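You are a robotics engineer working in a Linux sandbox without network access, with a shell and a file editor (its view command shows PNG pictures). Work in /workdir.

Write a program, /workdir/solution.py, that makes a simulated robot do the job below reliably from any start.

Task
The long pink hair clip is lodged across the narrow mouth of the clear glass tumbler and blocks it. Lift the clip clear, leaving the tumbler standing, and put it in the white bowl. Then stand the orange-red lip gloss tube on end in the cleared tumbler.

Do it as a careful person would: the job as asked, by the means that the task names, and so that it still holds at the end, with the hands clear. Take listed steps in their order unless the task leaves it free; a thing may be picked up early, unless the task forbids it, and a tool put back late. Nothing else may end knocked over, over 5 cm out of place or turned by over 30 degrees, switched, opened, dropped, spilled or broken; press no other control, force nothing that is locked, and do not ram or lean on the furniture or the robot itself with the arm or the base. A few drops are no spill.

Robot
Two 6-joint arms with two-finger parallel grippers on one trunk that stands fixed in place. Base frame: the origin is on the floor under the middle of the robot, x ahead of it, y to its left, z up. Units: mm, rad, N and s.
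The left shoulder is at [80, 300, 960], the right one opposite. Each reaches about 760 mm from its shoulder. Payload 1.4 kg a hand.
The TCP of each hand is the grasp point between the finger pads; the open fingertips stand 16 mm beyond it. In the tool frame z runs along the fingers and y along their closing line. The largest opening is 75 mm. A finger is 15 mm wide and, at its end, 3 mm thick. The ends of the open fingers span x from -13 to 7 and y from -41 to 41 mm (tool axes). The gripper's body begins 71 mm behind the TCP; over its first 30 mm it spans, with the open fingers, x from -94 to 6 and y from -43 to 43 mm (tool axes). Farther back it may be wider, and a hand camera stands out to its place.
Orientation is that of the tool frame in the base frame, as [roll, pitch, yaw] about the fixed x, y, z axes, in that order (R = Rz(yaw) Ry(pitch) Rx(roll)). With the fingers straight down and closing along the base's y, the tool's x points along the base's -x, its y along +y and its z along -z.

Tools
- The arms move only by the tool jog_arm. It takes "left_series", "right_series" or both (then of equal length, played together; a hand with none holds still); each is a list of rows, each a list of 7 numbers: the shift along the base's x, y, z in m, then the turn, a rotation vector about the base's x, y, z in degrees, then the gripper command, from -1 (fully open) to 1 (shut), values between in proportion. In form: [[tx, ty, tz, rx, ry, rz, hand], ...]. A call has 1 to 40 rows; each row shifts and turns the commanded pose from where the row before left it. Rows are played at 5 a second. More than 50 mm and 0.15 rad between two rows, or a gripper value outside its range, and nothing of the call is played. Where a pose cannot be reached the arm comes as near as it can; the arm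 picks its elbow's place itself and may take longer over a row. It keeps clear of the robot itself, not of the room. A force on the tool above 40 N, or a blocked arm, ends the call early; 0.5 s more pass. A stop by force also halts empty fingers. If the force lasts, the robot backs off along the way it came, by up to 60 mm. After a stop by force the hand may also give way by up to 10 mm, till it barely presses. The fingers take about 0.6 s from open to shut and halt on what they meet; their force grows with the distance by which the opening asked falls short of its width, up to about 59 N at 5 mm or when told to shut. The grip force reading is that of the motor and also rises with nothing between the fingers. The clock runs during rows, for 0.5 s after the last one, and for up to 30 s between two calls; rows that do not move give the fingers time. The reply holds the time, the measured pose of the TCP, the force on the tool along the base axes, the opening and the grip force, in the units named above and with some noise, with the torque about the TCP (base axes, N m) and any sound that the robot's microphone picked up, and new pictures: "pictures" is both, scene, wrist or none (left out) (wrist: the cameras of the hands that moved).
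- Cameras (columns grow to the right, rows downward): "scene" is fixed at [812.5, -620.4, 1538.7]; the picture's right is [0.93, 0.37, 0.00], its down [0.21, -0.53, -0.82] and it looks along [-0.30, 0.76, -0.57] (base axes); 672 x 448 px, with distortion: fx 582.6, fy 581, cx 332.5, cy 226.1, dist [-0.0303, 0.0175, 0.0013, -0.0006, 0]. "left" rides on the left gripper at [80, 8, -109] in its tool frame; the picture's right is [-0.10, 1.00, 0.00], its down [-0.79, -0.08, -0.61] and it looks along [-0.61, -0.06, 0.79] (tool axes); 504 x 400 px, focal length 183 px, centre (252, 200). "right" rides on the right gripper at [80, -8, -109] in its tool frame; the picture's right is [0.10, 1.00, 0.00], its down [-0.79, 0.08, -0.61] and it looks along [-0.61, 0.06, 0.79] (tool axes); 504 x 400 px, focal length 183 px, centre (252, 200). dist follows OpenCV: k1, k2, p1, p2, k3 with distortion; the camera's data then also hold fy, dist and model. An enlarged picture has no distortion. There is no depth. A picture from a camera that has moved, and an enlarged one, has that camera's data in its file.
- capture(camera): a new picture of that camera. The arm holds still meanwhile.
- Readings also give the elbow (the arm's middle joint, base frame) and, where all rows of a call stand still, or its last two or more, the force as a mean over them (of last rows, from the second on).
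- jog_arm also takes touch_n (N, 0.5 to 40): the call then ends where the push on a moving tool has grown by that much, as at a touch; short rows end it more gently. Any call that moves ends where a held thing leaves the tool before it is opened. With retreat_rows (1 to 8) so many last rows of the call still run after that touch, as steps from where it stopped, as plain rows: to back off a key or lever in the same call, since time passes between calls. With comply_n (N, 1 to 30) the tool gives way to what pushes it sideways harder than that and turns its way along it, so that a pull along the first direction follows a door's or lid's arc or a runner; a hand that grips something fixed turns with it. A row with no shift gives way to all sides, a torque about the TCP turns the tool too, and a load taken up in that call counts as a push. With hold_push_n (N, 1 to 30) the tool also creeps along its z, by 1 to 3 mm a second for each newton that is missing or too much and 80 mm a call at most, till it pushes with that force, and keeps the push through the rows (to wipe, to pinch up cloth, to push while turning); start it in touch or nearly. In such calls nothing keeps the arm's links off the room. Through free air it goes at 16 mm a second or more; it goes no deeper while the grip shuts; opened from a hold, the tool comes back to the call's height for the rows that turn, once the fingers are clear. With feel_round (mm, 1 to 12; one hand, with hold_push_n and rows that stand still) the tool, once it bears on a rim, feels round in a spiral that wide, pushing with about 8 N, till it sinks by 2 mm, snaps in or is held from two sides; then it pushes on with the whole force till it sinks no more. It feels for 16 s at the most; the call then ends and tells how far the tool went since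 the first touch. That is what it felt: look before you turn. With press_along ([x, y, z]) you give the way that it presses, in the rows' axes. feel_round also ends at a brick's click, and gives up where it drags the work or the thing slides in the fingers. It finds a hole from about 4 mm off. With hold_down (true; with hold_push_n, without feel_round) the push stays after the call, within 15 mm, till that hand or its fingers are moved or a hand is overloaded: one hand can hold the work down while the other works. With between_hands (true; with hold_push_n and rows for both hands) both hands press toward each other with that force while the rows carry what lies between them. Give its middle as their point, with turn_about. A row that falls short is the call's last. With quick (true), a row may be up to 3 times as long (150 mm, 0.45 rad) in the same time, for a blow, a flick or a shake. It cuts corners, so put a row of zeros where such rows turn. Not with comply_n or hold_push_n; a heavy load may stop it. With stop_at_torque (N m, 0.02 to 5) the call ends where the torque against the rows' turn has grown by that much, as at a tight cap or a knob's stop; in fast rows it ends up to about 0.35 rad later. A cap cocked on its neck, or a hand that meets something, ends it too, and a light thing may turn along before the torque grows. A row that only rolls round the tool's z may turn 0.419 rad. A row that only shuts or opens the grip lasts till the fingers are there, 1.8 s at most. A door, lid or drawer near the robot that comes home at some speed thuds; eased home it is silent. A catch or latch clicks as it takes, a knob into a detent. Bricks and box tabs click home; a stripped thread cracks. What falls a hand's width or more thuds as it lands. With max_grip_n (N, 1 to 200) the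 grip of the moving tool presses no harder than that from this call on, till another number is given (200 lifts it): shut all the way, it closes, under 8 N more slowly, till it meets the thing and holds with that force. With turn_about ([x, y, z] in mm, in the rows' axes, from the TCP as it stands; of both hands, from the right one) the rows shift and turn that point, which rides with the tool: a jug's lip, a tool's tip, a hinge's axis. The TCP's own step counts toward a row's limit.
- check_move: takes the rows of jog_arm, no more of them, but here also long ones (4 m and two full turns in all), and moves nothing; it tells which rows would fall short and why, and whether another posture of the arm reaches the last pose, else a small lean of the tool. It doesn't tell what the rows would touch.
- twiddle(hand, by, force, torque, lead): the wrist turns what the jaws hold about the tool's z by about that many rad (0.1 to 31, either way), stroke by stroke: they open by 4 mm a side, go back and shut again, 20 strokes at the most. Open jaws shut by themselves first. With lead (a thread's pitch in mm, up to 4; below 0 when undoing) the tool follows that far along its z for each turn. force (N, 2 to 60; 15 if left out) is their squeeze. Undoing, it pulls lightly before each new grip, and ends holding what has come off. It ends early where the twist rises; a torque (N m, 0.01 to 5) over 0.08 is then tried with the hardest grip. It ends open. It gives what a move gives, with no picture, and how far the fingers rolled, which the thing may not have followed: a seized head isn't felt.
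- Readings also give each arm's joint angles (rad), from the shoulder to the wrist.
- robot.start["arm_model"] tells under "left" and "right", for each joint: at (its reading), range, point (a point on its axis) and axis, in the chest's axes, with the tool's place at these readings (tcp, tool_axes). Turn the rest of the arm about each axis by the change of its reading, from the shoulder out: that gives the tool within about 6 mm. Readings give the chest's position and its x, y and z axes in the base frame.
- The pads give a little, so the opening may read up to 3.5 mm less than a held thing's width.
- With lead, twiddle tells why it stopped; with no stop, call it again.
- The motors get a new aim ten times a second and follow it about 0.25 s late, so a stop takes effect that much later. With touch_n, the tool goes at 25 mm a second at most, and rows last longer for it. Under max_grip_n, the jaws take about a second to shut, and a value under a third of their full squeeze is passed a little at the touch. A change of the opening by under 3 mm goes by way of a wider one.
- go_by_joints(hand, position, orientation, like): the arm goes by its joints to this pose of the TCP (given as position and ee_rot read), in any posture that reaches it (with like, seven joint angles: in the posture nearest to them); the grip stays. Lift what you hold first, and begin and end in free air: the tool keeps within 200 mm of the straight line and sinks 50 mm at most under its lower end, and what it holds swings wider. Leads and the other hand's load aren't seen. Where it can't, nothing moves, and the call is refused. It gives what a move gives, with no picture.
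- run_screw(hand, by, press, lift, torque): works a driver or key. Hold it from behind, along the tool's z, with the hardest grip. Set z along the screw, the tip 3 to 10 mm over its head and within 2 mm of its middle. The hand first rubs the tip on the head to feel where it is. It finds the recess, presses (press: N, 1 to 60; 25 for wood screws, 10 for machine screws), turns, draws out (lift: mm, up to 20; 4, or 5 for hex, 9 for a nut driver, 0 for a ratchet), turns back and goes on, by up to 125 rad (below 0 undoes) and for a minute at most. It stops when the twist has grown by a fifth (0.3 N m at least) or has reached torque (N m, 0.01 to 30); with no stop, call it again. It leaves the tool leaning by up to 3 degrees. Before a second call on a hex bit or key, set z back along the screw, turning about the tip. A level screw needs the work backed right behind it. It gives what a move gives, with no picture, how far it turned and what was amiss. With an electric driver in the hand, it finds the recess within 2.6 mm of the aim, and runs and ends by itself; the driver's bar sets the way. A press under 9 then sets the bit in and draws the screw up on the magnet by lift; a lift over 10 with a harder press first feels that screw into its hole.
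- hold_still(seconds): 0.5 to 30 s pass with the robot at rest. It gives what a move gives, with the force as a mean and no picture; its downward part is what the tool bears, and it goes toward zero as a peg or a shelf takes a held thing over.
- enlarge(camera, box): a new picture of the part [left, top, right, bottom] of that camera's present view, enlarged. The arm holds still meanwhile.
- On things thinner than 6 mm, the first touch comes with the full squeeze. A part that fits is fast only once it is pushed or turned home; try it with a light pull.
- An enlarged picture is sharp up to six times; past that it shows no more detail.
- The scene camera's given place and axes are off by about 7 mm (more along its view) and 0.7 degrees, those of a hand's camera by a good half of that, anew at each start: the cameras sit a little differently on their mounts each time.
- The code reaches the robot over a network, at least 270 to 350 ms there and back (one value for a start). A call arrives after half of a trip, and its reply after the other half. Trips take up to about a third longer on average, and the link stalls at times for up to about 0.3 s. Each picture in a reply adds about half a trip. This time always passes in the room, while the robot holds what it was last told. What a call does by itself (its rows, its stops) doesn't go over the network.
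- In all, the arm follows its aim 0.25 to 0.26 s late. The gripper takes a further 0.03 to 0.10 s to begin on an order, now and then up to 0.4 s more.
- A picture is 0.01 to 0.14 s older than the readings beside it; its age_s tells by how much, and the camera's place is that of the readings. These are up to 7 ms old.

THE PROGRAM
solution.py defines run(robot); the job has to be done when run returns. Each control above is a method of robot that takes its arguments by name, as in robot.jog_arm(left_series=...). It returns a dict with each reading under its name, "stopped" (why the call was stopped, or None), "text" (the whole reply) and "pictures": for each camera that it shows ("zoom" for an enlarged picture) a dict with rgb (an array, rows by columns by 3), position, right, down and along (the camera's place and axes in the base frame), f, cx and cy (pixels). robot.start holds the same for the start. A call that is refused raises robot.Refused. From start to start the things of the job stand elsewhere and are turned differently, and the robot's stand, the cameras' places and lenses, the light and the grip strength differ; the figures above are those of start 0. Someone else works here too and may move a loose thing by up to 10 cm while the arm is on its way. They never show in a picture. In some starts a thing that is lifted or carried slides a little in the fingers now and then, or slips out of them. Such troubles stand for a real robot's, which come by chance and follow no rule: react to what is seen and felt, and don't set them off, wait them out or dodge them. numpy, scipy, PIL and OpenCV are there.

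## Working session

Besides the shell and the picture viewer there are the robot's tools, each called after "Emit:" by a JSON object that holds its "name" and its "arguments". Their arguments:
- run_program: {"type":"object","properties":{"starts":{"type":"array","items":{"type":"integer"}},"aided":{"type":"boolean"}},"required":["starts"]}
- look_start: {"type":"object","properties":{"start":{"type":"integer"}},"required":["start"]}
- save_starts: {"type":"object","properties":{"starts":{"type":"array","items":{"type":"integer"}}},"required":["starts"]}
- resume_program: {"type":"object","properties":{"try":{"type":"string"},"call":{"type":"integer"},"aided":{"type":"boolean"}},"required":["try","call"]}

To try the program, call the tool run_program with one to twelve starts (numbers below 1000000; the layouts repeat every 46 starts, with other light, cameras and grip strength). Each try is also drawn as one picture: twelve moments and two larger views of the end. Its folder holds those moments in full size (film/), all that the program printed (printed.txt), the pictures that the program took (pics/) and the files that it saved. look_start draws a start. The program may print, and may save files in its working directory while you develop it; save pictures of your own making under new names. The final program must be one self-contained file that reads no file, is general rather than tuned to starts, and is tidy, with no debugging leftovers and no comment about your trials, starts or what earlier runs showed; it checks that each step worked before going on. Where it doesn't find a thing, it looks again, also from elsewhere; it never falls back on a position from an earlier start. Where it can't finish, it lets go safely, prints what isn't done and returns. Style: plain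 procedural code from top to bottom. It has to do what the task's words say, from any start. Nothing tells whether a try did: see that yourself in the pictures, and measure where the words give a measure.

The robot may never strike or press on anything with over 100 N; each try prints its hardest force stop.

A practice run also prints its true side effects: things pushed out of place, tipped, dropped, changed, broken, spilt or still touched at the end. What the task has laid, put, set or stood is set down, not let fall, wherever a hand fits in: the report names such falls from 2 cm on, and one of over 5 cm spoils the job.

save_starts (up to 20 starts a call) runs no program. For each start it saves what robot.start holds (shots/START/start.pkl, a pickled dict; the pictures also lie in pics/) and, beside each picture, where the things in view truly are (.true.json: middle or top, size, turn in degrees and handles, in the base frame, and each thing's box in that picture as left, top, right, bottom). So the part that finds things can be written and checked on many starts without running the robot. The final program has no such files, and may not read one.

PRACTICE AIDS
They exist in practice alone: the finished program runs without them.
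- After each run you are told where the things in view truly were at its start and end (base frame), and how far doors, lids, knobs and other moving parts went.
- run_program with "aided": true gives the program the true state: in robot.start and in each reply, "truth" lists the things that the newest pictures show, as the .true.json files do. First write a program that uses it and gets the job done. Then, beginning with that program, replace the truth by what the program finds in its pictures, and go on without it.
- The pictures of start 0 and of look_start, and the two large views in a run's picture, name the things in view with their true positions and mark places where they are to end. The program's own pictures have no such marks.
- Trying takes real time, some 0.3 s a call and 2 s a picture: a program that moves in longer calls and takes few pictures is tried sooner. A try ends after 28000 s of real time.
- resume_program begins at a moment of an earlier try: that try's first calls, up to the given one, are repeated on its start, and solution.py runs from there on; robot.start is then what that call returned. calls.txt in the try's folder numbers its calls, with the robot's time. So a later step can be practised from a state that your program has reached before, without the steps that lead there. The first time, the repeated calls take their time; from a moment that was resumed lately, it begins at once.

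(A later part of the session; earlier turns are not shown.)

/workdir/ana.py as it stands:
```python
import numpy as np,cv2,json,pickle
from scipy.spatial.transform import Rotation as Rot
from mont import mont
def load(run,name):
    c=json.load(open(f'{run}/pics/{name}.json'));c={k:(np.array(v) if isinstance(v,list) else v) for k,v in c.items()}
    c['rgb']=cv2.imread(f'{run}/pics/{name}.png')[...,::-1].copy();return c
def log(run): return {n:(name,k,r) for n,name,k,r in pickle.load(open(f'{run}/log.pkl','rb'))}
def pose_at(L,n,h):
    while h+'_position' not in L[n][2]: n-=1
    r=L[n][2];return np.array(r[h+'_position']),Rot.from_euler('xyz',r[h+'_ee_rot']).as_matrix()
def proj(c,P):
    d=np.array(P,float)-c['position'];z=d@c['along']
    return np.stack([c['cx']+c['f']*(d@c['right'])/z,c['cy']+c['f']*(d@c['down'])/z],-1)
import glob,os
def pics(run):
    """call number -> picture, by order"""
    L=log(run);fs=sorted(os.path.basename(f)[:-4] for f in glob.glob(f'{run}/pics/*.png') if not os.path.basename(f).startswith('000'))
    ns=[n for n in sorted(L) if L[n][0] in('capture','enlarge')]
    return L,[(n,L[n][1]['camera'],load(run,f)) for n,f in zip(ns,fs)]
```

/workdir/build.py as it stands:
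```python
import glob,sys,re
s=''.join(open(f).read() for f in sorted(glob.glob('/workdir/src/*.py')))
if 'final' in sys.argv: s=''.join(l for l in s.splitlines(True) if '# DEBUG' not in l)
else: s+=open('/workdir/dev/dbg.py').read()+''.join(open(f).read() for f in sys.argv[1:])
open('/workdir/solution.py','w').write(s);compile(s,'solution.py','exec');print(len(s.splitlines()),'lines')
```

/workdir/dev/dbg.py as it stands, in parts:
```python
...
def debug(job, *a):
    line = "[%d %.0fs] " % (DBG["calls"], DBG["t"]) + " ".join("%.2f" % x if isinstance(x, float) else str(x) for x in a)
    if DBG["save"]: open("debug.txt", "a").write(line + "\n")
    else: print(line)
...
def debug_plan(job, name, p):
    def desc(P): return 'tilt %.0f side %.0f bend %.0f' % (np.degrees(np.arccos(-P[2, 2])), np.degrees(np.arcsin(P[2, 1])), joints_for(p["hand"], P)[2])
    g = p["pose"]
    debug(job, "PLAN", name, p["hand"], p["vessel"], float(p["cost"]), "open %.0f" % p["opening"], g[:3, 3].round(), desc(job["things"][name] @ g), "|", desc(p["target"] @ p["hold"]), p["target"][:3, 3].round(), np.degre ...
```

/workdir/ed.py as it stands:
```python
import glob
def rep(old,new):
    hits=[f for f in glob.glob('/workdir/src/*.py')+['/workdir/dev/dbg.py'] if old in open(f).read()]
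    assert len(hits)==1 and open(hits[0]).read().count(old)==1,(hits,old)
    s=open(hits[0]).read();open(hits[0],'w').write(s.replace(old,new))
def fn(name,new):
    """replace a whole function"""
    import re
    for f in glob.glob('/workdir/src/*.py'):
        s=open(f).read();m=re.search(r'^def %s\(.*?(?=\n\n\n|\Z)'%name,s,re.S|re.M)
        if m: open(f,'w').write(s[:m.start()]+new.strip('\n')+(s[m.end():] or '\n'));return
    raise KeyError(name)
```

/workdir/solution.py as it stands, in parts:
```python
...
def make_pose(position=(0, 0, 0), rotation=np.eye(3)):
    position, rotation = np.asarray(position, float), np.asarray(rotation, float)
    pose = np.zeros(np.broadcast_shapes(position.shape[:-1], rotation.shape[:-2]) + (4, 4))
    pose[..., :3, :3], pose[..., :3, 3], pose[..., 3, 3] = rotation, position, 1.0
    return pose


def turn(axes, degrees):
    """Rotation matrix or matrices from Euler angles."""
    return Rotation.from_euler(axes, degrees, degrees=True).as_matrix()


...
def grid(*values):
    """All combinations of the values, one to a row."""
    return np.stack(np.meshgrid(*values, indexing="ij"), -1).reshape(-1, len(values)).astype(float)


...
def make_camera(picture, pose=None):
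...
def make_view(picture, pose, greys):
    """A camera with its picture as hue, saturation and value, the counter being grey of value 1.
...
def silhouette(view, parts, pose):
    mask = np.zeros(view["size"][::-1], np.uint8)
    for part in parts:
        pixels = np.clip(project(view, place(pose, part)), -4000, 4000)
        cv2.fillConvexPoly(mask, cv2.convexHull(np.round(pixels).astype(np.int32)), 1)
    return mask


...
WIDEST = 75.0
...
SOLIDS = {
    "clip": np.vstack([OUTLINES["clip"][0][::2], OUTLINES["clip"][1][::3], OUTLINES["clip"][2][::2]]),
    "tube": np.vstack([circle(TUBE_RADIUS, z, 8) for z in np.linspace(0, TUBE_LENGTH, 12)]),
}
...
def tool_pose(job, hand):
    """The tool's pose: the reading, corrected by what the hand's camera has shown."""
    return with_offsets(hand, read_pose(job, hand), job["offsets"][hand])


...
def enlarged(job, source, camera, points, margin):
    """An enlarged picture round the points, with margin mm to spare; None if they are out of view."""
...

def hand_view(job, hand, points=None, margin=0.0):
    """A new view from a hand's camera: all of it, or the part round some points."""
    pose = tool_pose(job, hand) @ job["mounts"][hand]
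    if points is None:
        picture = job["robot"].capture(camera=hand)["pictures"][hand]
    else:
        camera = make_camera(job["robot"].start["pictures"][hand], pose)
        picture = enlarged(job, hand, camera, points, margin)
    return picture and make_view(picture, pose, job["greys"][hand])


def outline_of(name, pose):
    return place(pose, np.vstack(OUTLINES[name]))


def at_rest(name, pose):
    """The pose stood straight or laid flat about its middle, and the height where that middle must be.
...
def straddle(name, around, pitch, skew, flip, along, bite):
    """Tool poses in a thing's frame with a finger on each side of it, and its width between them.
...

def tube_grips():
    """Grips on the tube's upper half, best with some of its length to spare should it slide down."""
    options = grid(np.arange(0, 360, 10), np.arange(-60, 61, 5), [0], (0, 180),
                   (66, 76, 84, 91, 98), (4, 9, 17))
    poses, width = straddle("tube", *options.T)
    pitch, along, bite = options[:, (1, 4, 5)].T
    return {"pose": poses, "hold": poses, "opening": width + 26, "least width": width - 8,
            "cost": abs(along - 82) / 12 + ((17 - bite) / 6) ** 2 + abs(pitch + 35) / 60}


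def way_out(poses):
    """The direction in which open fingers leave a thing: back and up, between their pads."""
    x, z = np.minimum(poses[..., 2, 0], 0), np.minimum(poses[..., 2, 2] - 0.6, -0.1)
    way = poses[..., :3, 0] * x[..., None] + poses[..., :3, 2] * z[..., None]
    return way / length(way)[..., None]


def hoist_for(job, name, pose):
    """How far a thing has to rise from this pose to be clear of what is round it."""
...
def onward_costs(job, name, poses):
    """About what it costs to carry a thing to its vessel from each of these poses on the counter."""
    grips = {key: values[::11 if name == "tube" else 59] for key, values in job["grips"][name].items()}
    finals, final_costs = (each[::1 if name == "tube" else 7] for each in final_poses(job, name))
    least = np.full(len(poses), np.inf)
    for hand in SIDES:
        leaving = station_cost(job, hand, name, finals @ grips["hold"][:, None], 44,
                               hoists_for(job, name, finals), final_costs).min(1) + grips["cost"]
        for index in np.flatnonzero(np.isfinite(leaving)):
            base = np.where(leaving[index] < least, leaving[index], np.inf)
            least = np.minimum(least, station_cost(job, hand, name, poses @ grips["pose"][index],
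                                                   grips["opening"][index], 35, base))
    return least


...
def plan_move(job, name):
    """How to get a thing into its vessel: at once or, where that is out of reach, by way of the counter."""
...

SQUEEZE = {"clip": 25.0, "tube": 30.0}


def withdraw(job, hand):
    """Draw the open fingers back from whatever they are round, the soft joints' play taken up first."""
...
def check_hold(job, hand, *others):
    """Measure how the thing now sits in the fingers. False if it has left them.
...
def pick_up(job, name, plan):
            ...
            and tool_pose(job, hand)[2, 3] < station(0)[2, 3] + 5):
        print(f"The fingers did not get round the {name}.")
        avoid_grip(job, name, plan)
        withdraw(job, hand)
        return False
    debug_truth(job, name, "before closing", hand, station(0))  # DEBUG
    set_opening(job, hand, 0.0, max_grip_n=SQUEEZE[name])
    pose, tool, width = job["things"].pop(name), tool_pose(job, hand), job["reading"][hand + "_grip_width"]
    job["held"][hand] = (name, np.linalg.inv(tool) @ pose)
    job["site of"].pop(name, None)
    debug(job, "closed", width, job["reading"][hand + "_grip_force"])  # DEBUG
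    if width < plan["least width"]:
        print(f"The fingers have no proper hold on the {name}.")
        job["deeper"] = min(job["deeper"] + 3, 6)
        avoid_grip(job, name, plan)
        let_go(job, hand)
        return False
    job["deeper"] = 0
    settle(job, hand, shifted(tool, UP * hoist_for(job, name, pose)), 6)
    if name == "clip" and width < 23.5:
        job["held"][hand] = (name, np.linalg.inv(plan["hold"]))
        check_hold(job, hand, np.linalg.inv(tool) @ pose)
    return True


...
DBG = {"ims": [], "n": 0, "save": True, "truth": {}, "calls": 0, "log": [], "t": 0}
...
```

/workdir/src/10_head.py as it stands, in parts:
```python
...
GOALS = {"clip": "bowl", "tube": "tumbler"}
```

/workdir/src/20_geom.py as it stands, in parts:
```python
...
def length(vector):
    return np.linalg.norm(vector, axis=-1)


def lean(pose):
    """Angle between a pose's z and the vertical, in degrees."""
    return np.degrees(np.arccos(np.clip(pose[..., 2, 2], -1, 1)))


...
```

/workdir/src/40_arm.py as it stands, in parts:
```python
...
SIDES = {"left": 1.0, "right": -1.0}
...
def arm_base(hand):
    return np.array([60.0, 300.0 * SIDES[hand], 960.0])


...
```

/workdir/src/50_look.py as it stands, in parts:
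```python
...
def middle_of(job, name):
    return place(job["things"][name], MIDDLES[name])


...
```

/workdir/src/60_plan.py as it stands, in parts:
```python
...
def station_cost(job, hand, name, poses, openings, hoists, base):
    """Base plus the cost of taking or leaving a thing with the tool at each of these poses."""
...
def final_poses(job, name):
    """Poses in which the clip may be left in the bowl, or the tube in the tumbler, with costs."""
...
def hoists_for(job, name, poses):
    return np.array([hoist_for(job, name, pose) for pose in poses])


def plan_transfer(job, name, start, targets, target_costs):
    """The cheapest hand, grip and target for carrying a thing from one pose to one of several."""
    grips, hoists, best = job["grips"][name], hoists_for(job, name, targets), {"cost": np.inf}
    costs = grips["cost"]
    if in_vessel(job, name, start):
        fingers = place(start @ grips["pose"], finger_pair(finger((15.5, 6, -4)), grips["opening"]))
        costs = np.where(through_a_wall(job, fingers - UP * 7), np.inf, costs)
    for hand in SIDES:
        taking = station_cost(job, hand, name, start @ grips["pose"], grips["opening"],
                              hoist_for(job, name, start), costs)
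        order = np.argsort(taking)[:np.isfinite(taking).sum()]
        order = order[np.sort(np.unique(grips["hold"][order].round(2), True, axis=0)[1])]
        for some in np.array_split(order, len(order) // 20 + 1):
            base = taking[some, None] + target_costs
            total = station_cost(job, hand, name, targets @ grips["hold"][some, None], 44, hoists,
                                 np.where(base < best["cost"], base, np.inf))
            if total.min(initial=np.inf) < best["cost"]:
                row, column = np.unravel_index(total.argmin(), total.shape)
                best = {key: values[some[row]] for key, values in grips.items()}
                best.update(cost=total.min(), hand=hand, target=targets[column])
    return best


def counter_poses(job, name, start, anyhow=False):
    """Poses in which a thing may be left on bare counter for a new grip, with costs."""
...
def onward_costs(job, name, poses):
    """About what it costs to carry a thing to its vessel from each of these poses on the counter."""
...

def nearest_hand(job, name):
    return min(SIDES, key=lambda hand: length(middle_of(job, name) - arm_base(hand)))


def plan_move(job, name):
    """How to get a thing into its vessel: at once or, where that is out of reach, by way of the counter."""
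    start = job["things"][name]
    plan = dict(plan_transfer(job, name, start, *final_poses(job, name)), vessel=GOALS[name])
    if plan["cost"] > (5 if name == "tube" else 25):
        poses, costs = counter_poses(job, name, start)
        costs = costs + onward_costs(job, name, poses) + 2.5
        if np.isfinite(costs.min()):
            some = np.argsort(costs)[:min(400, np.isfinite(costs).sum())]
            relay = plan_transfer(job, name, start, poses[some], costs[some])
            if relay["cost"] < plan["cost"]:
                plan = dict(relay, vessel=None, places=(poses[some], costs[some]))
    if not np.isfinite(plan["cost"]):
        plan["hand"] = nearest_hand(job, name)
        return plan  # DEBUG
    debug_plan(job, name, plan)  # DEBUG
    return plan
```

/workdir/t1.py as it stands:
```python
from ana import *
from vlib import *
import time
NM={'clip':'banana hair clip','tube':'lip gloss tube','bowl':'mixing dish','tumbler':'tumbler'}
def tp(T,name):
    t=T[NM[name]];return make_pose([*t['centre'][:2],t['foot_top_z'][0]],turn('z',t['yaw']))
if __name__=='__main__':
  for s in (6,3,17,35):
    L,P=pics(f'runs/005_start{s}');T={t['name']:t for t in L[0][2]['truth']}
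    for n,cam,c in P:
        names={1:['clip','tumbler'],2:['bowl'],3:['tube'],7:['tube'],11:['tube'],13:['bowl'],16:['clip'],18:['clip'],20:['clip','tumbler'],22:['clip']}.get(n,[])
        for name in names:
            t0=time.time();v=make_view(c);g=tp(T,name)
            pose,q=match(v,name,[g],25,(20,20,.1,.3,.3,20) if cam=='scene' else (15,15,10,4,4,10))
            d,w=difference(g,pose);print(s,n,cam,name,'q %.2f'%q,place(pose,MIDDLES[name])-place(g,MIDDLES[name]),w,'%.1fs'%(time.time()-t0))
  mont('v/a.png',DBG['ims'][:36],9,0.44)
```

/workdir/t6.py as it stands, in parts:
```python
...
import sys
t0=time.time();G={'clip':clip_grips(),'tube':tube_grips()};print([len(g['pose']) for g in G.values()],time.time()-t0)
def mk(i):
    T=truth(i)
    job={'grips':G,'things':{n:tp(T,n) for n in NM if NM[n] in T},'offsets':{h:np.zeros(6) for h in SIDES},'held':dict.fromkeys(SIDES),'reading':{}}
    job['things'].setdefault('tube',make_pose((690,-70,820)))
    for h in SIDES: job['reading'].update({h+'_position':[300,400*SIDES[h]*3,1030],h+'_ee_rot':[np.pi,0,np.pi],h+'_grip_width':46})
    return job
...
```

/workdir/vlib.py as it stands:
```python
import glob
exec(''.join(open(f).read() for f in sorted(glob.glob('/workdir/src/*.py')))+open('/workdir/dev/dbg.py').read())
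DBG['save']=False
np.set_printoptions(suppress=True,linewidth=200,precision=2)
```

```bash
cd /workdir && cat > /tmp/e.py <<'EOF'
from ed import *
fn('hand_view','''
def hand_view(job, hand, points=None, margin=0.0):
    """A new view from a hand's camera: all of it, or the part round some points."""
    tool = tool_pose(job, hand)
    pose = tool @ job["mounts"][hand]
    if points is None:
        picture = job["robot"].capture(camera=hand)["pictures"][hand]
    else:
        camera = make_camera(job["robot"].start["pictures"][hand], pose)
        picture = enlarged(job, hand, camera, points, margin)
    view = picture and make_view(picture, pose, job["greys"][hand])
    if view and job["held"][hand]:
        name, in_hand = job["held"][hand]
        view["covered"] = silhouette(view, [SOLIDS[name]], tool @ in_hand)
    return view
''')
fn('tube_grips','''
def tube_grips():
    """Grips on the tube, best on its upper half with some length to spare should it slide down."""
    usual = grid(np.arange(0, 360, 10), np.arange(-60, 61, 5), [0], (0, 180),
                 (66, 76, 84, 91, 98), (4, 9, 17))
    lying_far_out = grid(np.arange(0, 360, 10), np.arange(-70, 71, 7), (-36, -18, 0, 18, 36), (0, 180),
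                         (12, 60, 104), [4])
    options = np.vstack([usual, lying_far_out])
    makeshift = np.arange(len(options)) >= len(usual)
    poses, width = straddle("tube", *options.T)
    holds, _ = straddle("tube", *(options * (1, 1, 0, 1, 1, 1)).T)
    _, pitch, skew, _, along, bite = options.T
    cost = (abs(along - 82) / 12 + ((17 - bite) / 6) ** 2 + abs(pitch + 35) / 60
            + (skew / 18) ** 2 + 6 * makeshift)
    opening = width + np.where(makeshift, 12, 26)
    return {"pose": poses, "hold": holds, "opening": opening, "least width": np.full(len(options), 19.5),
            "cost": np.where(opening > WIDEST, np.inf, cost)}
''')
rep('''    if name == "clip" and width < 23.5:
        job["held"][hand] = (name, np.linalg.inv(plan["hold"]))
        check_hold(job, hand, np.linalg.inv(tool) @ pose)
''','''    if width < SQUARED_WIDTH[name] and not np.allclose(plan["hold"], plan["pose"]):
        job["held"][hand] = (name, np.linalg.inv(plan["hold"]) @ plan["pose"] @ as_met)
        check_hold(job, hand, as_met)
''')
rep('''    job["held"][hand] = (name, np.linalg.inv(tool) @ pose)
    job["site of"]''','''    as_met = np.linalg.inv(tool) @ pose
    job["held"][hand] = (name, as_met)
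    job["site of"]''')
rep('''SQUEEZE = {"clip": 25.0, "tube": 30.0}
''','''SQUEEZE = {"clip": 25.0, "tube": 30.0}
# Below this opening the pads have turned a thing that they met askew square to themselves.
SQUARED_WIDTH = {"clip": 23.5, "tube": 28.5}
''')
rep('''    grips = {key: values[::11 if name == "tube" else 59] for key, values in job["grips"][name].items()}
''','''    some = np.flatnonzero(job["grips"][name]["cost"] < 10)[::11 if name == "tube" else 31]
    grips = {key: values[some] for key, values in job["grips"][name].items()}
''')
EOF
python3 /tmp/e.py && python3 build.py && cat > t11.py <<'EOF'
from t6 import *
import solution as S
print([(k,len(g['cost']),(g['cost']<10).sum()) for k,g in G.items()])
import pickle
def fake(job,*a):
    v=dict(pose=make_pose((812,-620,1538),np.array([[0.93,0.37,0],[0.21,-0.53,-0.82],[-0.3,0.76,-0.57]]).T),focal=np.array([582,582.]),centre=np.array([332,226.]),dist=np.zeros(5),size=np.array([672,448]),saturation=np.zeros((448,672),np.float32),value=np.ones((448,672),np.float32));return v
S.scene_view=fake;S.DBG['save']=False
rng=np.random.default_rng(0)
for n in range(14):
    job=mk(n%40);del job['things']['clip'];foot=job['things']['tube'][:3,3]+(*rng.normal(size=2)*12,14)
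    a=rng.uniform(0,360);R=turn('ZX',(a,-90));st=make_pose(foot-R[:,2]*10,R);job['things']['tube']=st
    t0=time.time();print(n,foot.round(),round(a),end=' ');p=plan_move(job,'tube');print('   %.1f %.0fs'%(p['cost'],time.time()-t0))
EOF
python3 t11.py
```

```text
1744 lines
[62920, 49680] 2.034975528717041
[('clip', 62920, np.int64(42424)), ('tube', 49680, np.int64(27000))]
0 [692. -72. 834.] 15 Traceback (most recent call last):
  File "/workdir/t11.py", line 12, in <module>
    t0=time.time();print(n,foot.round(),round(a),end=' ');p=plan_move(job,'tube');print('   %.1f %.0fs'%(p['cost'],time.time()-t0))
                                                            ~~~~~~~~~^^^^^^^^^^^^
  File "<string>", line 1338, in plan_move
  File "<string>", line 1300, in counter_poses
  File "<string>", line 759, in scene_view
KeyError: 'robot'
```

```bash
cd /workdir && cat t1.py | head -8; sed -i 's/^import solution as S/import t1 as S/' t11.py && python3 t11.py
```

```text
from ana import *
from vlib import *
import time
NM={'clip':'banana hair clip','tube':'lip gloss tube','bowl':'mixing dish','tumbler':'tumbler'}
def tp(T,name):
    t=T[NM[name]];return make_pose([*t['centre'][:2],t['foot_top_z'][0]],turn('z',t['yaw']))
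if __name__=='__main__':
  for s in (6,3,17,35):
[62920, 49680] 1.5708436965942383
[('clip', 62920, np.int64(42424)), ('tube', 49680, np.int64(27000))]
0 [692. -72. 834.] 15 Traceback (most recent call last):
  File "/workdir/t11.py", line 12, in <module>
    t0=time.time();print(n,foot.round(),round(a),end=' ');p=plan_move(job,'tube');print('   %.1f %.0fs'%(p['cost'],time.time()-t0))
                                                            ~~~~~~~~~^^^^^^^^^^^^
  File "<string>", line 1338, in plan_move
  File "<string>", line 1300, in counter_poses
  File "<string>", line 759, in scene_view
KeyError: 'robot'
```

```bash
cd /workdir && cat vlib.py | head; sed -i "s/^S.scene_view=fake;S.DBG/plan_move.__globals__['scene_view']=fake;S.DBG/" t11.py && python3 t11.py
```

```text
import glob
exec(''.join(open(f).read() for f in sorted(glob.glob('/workdir/src/*.py')))+open('/workdir/dev/dbg.py').read())
DBG['save']=False
np.set_printoptions(suppress=True,linewidth=200,precision=2)
[62920, 49680] 2.239035129547119
[('clip', 62920, np.int64(42424)), ('tube', 49680, np.int64(27000))]
0 [692. -72. 834.] 15    inf 1s
1 [ 691. -126.  834.] 329    inf 2s
2 [706. -59. 834.] 196    inf 2s
3 [675. -77. 834.] 1 [0 0s] PLAN tube left tumbler 17.84 open 59 [ -8. -11. 101.] tilt 49 side 16 bend 29 | tilt 55 side -0 bend 78 [541. 224. 832.] [0. 0.]
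   17.8 2s
4 [662. -73. 834.] 263    inf 2s
5 [ 681. -127.  834.] 195    inf 4s
6 [695. -57. 834.] 10    inf 3s
7 [706. -78. 834.] 233    inf 2s
8 [701. -69. 834.] 359    inf 3s
9 [679. -75. 834.] 234    inf 1s
10 [ 678. -173.  834.] 49    inf 1s
11 [ 696. -117.  834.] 112 [0 0s] PLAN tube right None 5.41 open 54 [ 0. -8. 84.] tilt 35 side 0 bend 44 | tilt 55 side -0 bend 44 [560. -80. 820.] [0. 0.]
   5.4 2s
12 [ 682. -122.  834.] 336    inf 2s
13 [ 758. -135.  834.] 116 [0 0s] PLAN tube right None 6.64 open 54 [ 0. -7. 84.] tilt 45 side 0 bend 31 | tilt 45 side -0 bend 39 [560. -80. 820.] [0. 0.]
   6.6 1s
```

```bash
cd /workdir && cat >> t11.py <<'EOF'
    if not np.isfinite(p['cost']):
        g=G['tube'];print('     take',[station_cost(job,h,'tube',st@g['pose'],g['opening'],35,g['cost']).min().round(1) for h in SIDES],end=' ')
        poses,costs=counter_poses(job,'tube',st);costs=costs+onward_costs(job,'tube',poses);ok=np.isfinite(costs);print(len(poses),ok.sum(),(lean(poses[ok])>45).sum(),end=' ')
        t0=time.time();print(plan_transfer(job,'tube',st,poses[ok],costs[ok])['cost'],time.time()-t0)
EOF
python3 t11.py
```

```text
[62920, 49680] 1.456341028213501
[('clip', 62920, np.int64(42424)), ('tube', 49680, np.int64(27000))]
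0 [692. -72. 834.] 15    inf 1s
     take [np.float64(inf), np.float64(inf)] 1395 840 99 inf 0.10235905647277832
1 [ 691. -126.  834.] 329    inf 1s
     take [np.float64(inf), np.float64(18.0)] 1516 977 168 22.228789235051927 0.10216140747070312
2 [706. -59. 834.] 196    inf 2s
     take [np.float64(inf), np.float64(inf)] 1555 963 134 inf 0.12332749366760254
3 [675. -77. 834.] 1 [0 0s] PLAN tube left tumbler 17.84 open 59 [ -8. -11. 101.] tilt 49 side 16 bend 29 | tilt 55 side -0 bend 78 [541. 224. 832.] [0. 0.]
   17.8 2s
4 [662. -73. 834.] 263    inf 2s
     take [np.float64(inf), np.float64(10.2)] 1847 1173 216 20.70879381237865 0.11122512817382812
5 [ 681. -127.  834.] 195    inf 3s
     take [np.float64(inf), np.float64(17.7)] 1455 1011 201 24.288174415294723 0.15914654731750488
6 [695. -57. 834.] 10    inf 3s
     take [np.float64(inf), np.float64(inf)] 1690 1129 211 inf 0.15773701667785645
7 [706. -78. 834.] 233    inf 2s
     take [np.float64(inf), np.float64(20.2)] 1258 810 117 30.79646924162569 0.08639645576477051
8 [701. -69. 834.] 359    inf 3s
     take [np.float64(inf), np.float64(23.8)] 1618 1131 249 28.977949665005628 0.18168377876281738
9 [679. -75. 834.] 234    inf 1s
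     take [np.float64(inf), np.float64(16.5)] 1346 816 73 29.19817297092589 0.15776395797729492
10 [ 678. -173.  834.] 49    inf 1s
     take [np.float64(inf), np.float64(6.9)] 1431 882 132 13.39095048524167 0.13115358352661133
11 [ 696. -117.  834.] 112 [0 0s] PLAN tube right None 5.41 open 54 [ 0. -8. 84.] tilt 35 side 0 bend 44 | tilt 55 side -0 bend 44 [560. -80. 820.] [0. 0.]
   5.4 2s
12 [ 682. -122.  834.] 336    inf 2s
     take [np.float64(inf), np.float64(15.5)] 1327 844 88 26.935160041858165 0.1055598258972168
13 [ 758. -135.  834.] 116 [0 0s] PLAN tube right None 6.64 open 54 [ 0. -7. 84.] tilt 45 side 0 bend 31 | tilt 45 side -0 bend 39 [560. -80. 820.] [0. 0.]
   6.6 1s
```

```bash
cd /workdir && cat > /tmp/e.py <<'EOF'
from ed import *
fn('plan_move','''
def plan_move(job, name):
    """How to get a thing into its vessel: at once or, where that is hard, by way of the counter."""
    start = job["things"][name]
    plan = dict(plan_transfer(job, name, start, *final_poses(job, name)), vessel=GOALS[name])
    if plan["cost"] > (5 if name == "tube" else 25):
        poses, costs = counter_poses(job, name, start)
        costs = costs + onward_costs(job, name, poses) + 2.5
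        places = poses[np.isfinite(costs)], costs[np.isfinite(costs)]
        relay = dict(plan_transfer(job, name, start, *places), vessel=None, places=places)
        plan = min(plan, relay, key=lambda each: each["cost"])
    debug_plan(job, name, plan)  # DEBUG
    return plan
''')
rep('''def nearest_hand(job, name):
    return min(SIDES, key=lambda hand: length(middle_of(job, name) - arm_base(hand)))


''','')
rep('''def plan_transfer(job, name, start, targets, target_costs):
    """The cheapest hand, grip and target for carrying a thing from one pose to one of several."""
    grips, hoists, best = job["grips"][name], hoists_for(job, name, targets), {"cost": np.inf}
    costs = grips["cost"]
''','''def nearest_hand(job, name):
    return min(SIDES, key=lambda hand: length(middle_of(job, name) - arm_base(hand)))


def plan_transfer(job, name, start, targets, target_costs):
    """The cheapest hand, grip and target for carrying a thing from one pose to one of several."""
    grips, hoists = job["grips"][name], hoists_for(job, name, targets)
    costs, best = grips["cost"], {"cost": np.inf, "hand": nearest_hand(job, name)}
''')
rep('''    g = p["pose"]
''','''    if "pose" not in p: return debug(job, "PLAN none")
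    g = p["pose"]
''')
EOF
python3 /tmp/e.py && python3 build.py && sed -i '/^    if not np.isfinite/,$d' t11.py && cat >> t11.py <<'EOF'
for i in (10,13,16,24,27,29,30,32,33,0,9,35,36,37,39):
    job=mk(i)
    t0=time.time();print(i,end=' ');p=plan_move(job,'clip');print('   %.0fs'%(time.time()-t0),end='')
    job['things']['clip']=p['target']
    t0=time.time();p=plan_move(job,'tube');print('   %.0fs'%(time.time()-t0))
EOF
python3 t11.py | cut -c1-190 | sed -E 's/\[0 0s\] PLAN//; s/ +/ /g'
```

```text
1740 lines
[62920, 49680] 1.7090904712677002
[('clip', 62920, np.int64(42424)), ('tube', 49680, np.int64(27000))]
0 [692. -72. 834.] 15 none
 inf 1s
1 [ 691. -126. 834.] 329 tube right None 24.73 open 38 [ -4. -11. 12.] tilt 46 side -20 bend 32 | tilt 46 side -20 bend 39 [570. 51. 834.] [ 0. -90.]
 24.7 1s
2 [706. -59. 834.] 196 none
 inf 2s
3 [675. -77. 834.] 1 tube left tumbler 17.84 open 59 [ -8. -11. 101.] tilt 49 side 16 bend 29 | tilt 55 side -0 bend 78 [541. 224. 832.] [0. 0.]
 17.8 2s
4 [662. -73. 834.] 263 tube right None 23.21 open 52 [ 4. -11. 66.] tilt 53 side 20 bend 22 | tilt 53 side 20 bend 43 [518. 24. 834.] [ -0. -90.]
 23.2 2s
5 [ 681. -127. 834.] 195 tube right None 26.79 open 52 [ 3. -13. 13.] tilt 49 side -16 bend 33 | tilt 40 side -20 bend 73 [566. -90. 834.] [ 0. -90.]
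 26.8 3s
6 [695. -57. 834.] 10 none
 inf 3s
7 [706. -78. 834.] 233 tube right None 33.30 open 47 [ 6. -11. 12.] tilt 51 side 19 bend 24 | tilt 46 side 20 bend 47 [528. -62. 834.] [ 0. -90.]
 33.3 2s
8 [701. -69. 834.] 359 tube right None 31.48 open 59 [ -9. -10. 15.] tilt 49 side -16 bend 23 | tilt 40 side -20 bend 49 [ 583. -106. 834.] [ 0. -90.]
 31.5 2s
9 [679. -75. 834.] 234 tube right None 31.70 open 57 [ 3. -11. 14.] tilt 49 side 0 bend 29 | tilt 49 side 0 bend 51 [553. -70. 834.] [ 0. -90.]
 31.7 1s
10 [ 678. -173. 834.] 49 tube right None 15.89 open 52 [ -4. -12. 66.] tilt 36 side 20 bend 46 | tilt 60 side -0 bend 45 [560. 0. 820.] [0. 0.]
 15.9 1s
11 [ 696. -117. 834.] 112 tube right None 5.41 open 54 [ 0. -8. 84.] tilt 35 side 0 bend 44 | tilt 55 side -0 bend 44 [560. -80. 820.] [0. 0.]
 5.4 2s
12 [ 682. -122. 834.] 336 tube right None 29.44 open 47 [ -7. -10. 61.] tilt 51 side -19 bend 31 | tilt 46 side -20 bend 41 [ 612. -227. 834.] [ 0. -90.]
 29.4 2s
13 [ 758. -135. 834.] 116 tube right None 6.64 open 54 [ 0. -7. 84.] tilt 45 side 0 bend 31 | tilt 45 side -0 bend 39 [560. -80. 820.] [0. 0.]
 6.6 1s
10 clip left bowl 7.92 open 44 [-0. 11. 12.] tilt 75 side 0 bend 28 | tilt 44 side 0 bend 45 [546. -90. 850.] [ 0. 31.]
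 1s tube right None 4.53 open 53 [-2. -1. 84.] tilt 55 side 0 bend 45 | tilt 55 side 0 bend 55 [592. 40. 820.] [0. 0.]
 1s
13 clip left bowl 19.98 open 71 [-13. 21. 20.] tilt 81 side -59 bend 82 | tilt 71 side -23 bend 39 [729. 99. 861.] [-42. 40.]
 1s tube right None 3.89 open 54 [-1. -0. 84.] tilt 65 side 0 bend 34 | tilt 65 side 0 bend 78 [624. -80. 820.] [0. 0.]
 2s
16 clip left bowl 20.60 open 67 [13. 22. 19.] tilt 81 side 59 bend 41 | tilt 71 side 23 bend 30 [705. -30. 861.] [42. 40.]
 0s tube right None 7.13 open 54 [-1. -0. 84.] tilt 65 side 0 bend 34 | tilt 65 side 0 bend 87 [ 624. -160. 820.] [0. 0.]
 1s
24 clip left bowl 7.22 open 42 [ 4. -0. 15.] tilt 49 side 38 bend 35 | tilt 57 side 0 bend 71 [576. 15. 851.] [ 0. 22.]
 2s tube right None 3.59 open 52 [-2. -1. 84.] tilt 55 side 0 bend 43 | tilt 55 side 0 bend 82 [ 592. -120. 820.] [0. 0.]
 2s
27 clip left bowl 12.64 open 42 [ 3. -0. 14.] tilt 63 side -37 bend 29 | tilt 43 side 0 bend 47 [583. 0. 857.] [ 0. 12.]
 1s tube right None 4.87 open 52 [-1. -0. 84.] tilt 70 side 0 bend 35 | tilt 70 side 0 bend 90 [ 624. -160. 820.] [0. 0.]
 1s
29 clip left bowl 4.15 open 41 [ 1. -0. 9.] tilt 38 side 30 bend 45 | tilt 47 side 0 bend 55 [602. 12. 851.] [ 0. 22.]
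 2s tube right None 3.95 open 52 [-1. -0. 84.] tilt 70 side 0 bend 35 | tilt 70 side 0 bend 92 [ 560. -120. 820.] [0. 0.]
 1s
30 clip left bowl 4.60 open 42 [ 1. -0. 8.] tilt 45 side -7 bend 45 | tilt 57 side 0 bend 40 [690. 54. 857.] [ 0. -12.]
 1s tube right None 3.77 open 54 [-1. -0. 84.] tilt 65 side 0 bend 34 | tilt 65 side 0 bend 59 [592. -80. 820.] [0. 0.]
 1s
32 clip left bowl 13.78 open 46 [ 6. -0. 16.] tilt 58 side -45 bend 33 | tilt 57 side 0 bend 75 [579. 69. 851.] [ 0. -22.]
 2s tube right None 4.28 open 52 [-1. -0. 84.] tilt 70 side 0 bend 35 | tilt 70 side 0 bend 56 [688. -40. 820.] [0. 0.]
 1s
33 clip left bowl 3.74 open 41 [ 1. -0. 9.] tilt 33 side -30 bend 38 | tilt 37 side 0 bend 49 [599. 91. 851.] [ 0. -22.]
 3s tube right None 3.73 open 52 [-1. -1. 84.] tilt 65 side 0 bend 34 | tilt 65 side 0 bend 49 [624. -40. 820.] [0. 0.]
 2s
0 clip left bowl 6.29 open 44 [ 0. -11. 14.] tilt 65 side 0 bend 42 | tilt 43 side 0 bend 51 [573. -10. 851.] [ 0. -22.]
 2s tube right None 3.86 open 53 [-2. -1. 84.] tilt 60 side 0 bend 43 | tilt 60 side 0 bend 99 [ 560. -160. 820.] [0. 0.]
 1s
9 clip left bowl 5.17 open 49 [ 0. -0. 16.] tilt 38 side 30 bend 37 | tilt 56 side 0 bend 43 [690. 66. 850.] [ 0. -31.]
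 1s tube left tumbler 1.13 open 53 [-1. 1. 91.] tilt 75 side 0 bend 34 | tilt 75 side 0 bend 58 [662. 195. 832.] [0. 0.]
 0s
35 clip left bowl 3.27 open 44 [0. 0. 8.] tilt 45 side 8 bend 51 | tilt 23 side 0 bend 39 [539. 53. 851.] [ 0. 22.]
 2s tube left tumbler 2.20 open 54 [-1. 0. 98.] tilt 80 side 0 bend 31 | tilt 80 side 0 bend 64 [655. 210. 832.] [0. 0.]
 0s
36 clip left bowl 5.05 open 49 [ 3. -0. 11.] tilt 45 side -30 bend 39 | tilt 47 side 0 bend 44 [647. 138. 857.] [ 0. 12.]
 1s tube left tumbler 1.00 open 53 [-1. 1. 91.] tilt 70 side 0 bend 41 | tilt 70 side 0 bend 61 [681. 285. 832.] [0. 0.]
 0s
37 clip left bowl 1.45 open 42 [ 0. -0. 4.] tilt 26 side -7 bend 60 | tilt 47 side 0 bend 46 [651. 121. 851.] [ 0. -22.]
 2s tube left tumbler 1.13 open 53 [-1. 1. 91.] tilt 75 side 0 bend 34 | tilt 75 side 0 bend 101 [540. 292. 832.] [0. 0.]
 0s
39 clip left bowl 3.04 open 41 [ 0. -0. 6.] tilt 29 side -15 bend 55 | tilt 56 side 0 bend 45 [668. 24. 857.] [ 0. -31.]
 1s tube right tumbler 1.59 open 53 [-1. -1. 91.] tilt 75 side 0 bend 46 | tilt 75 side 0 bend 40 [571. 207. 832.] [0. 0.]
 0s
```

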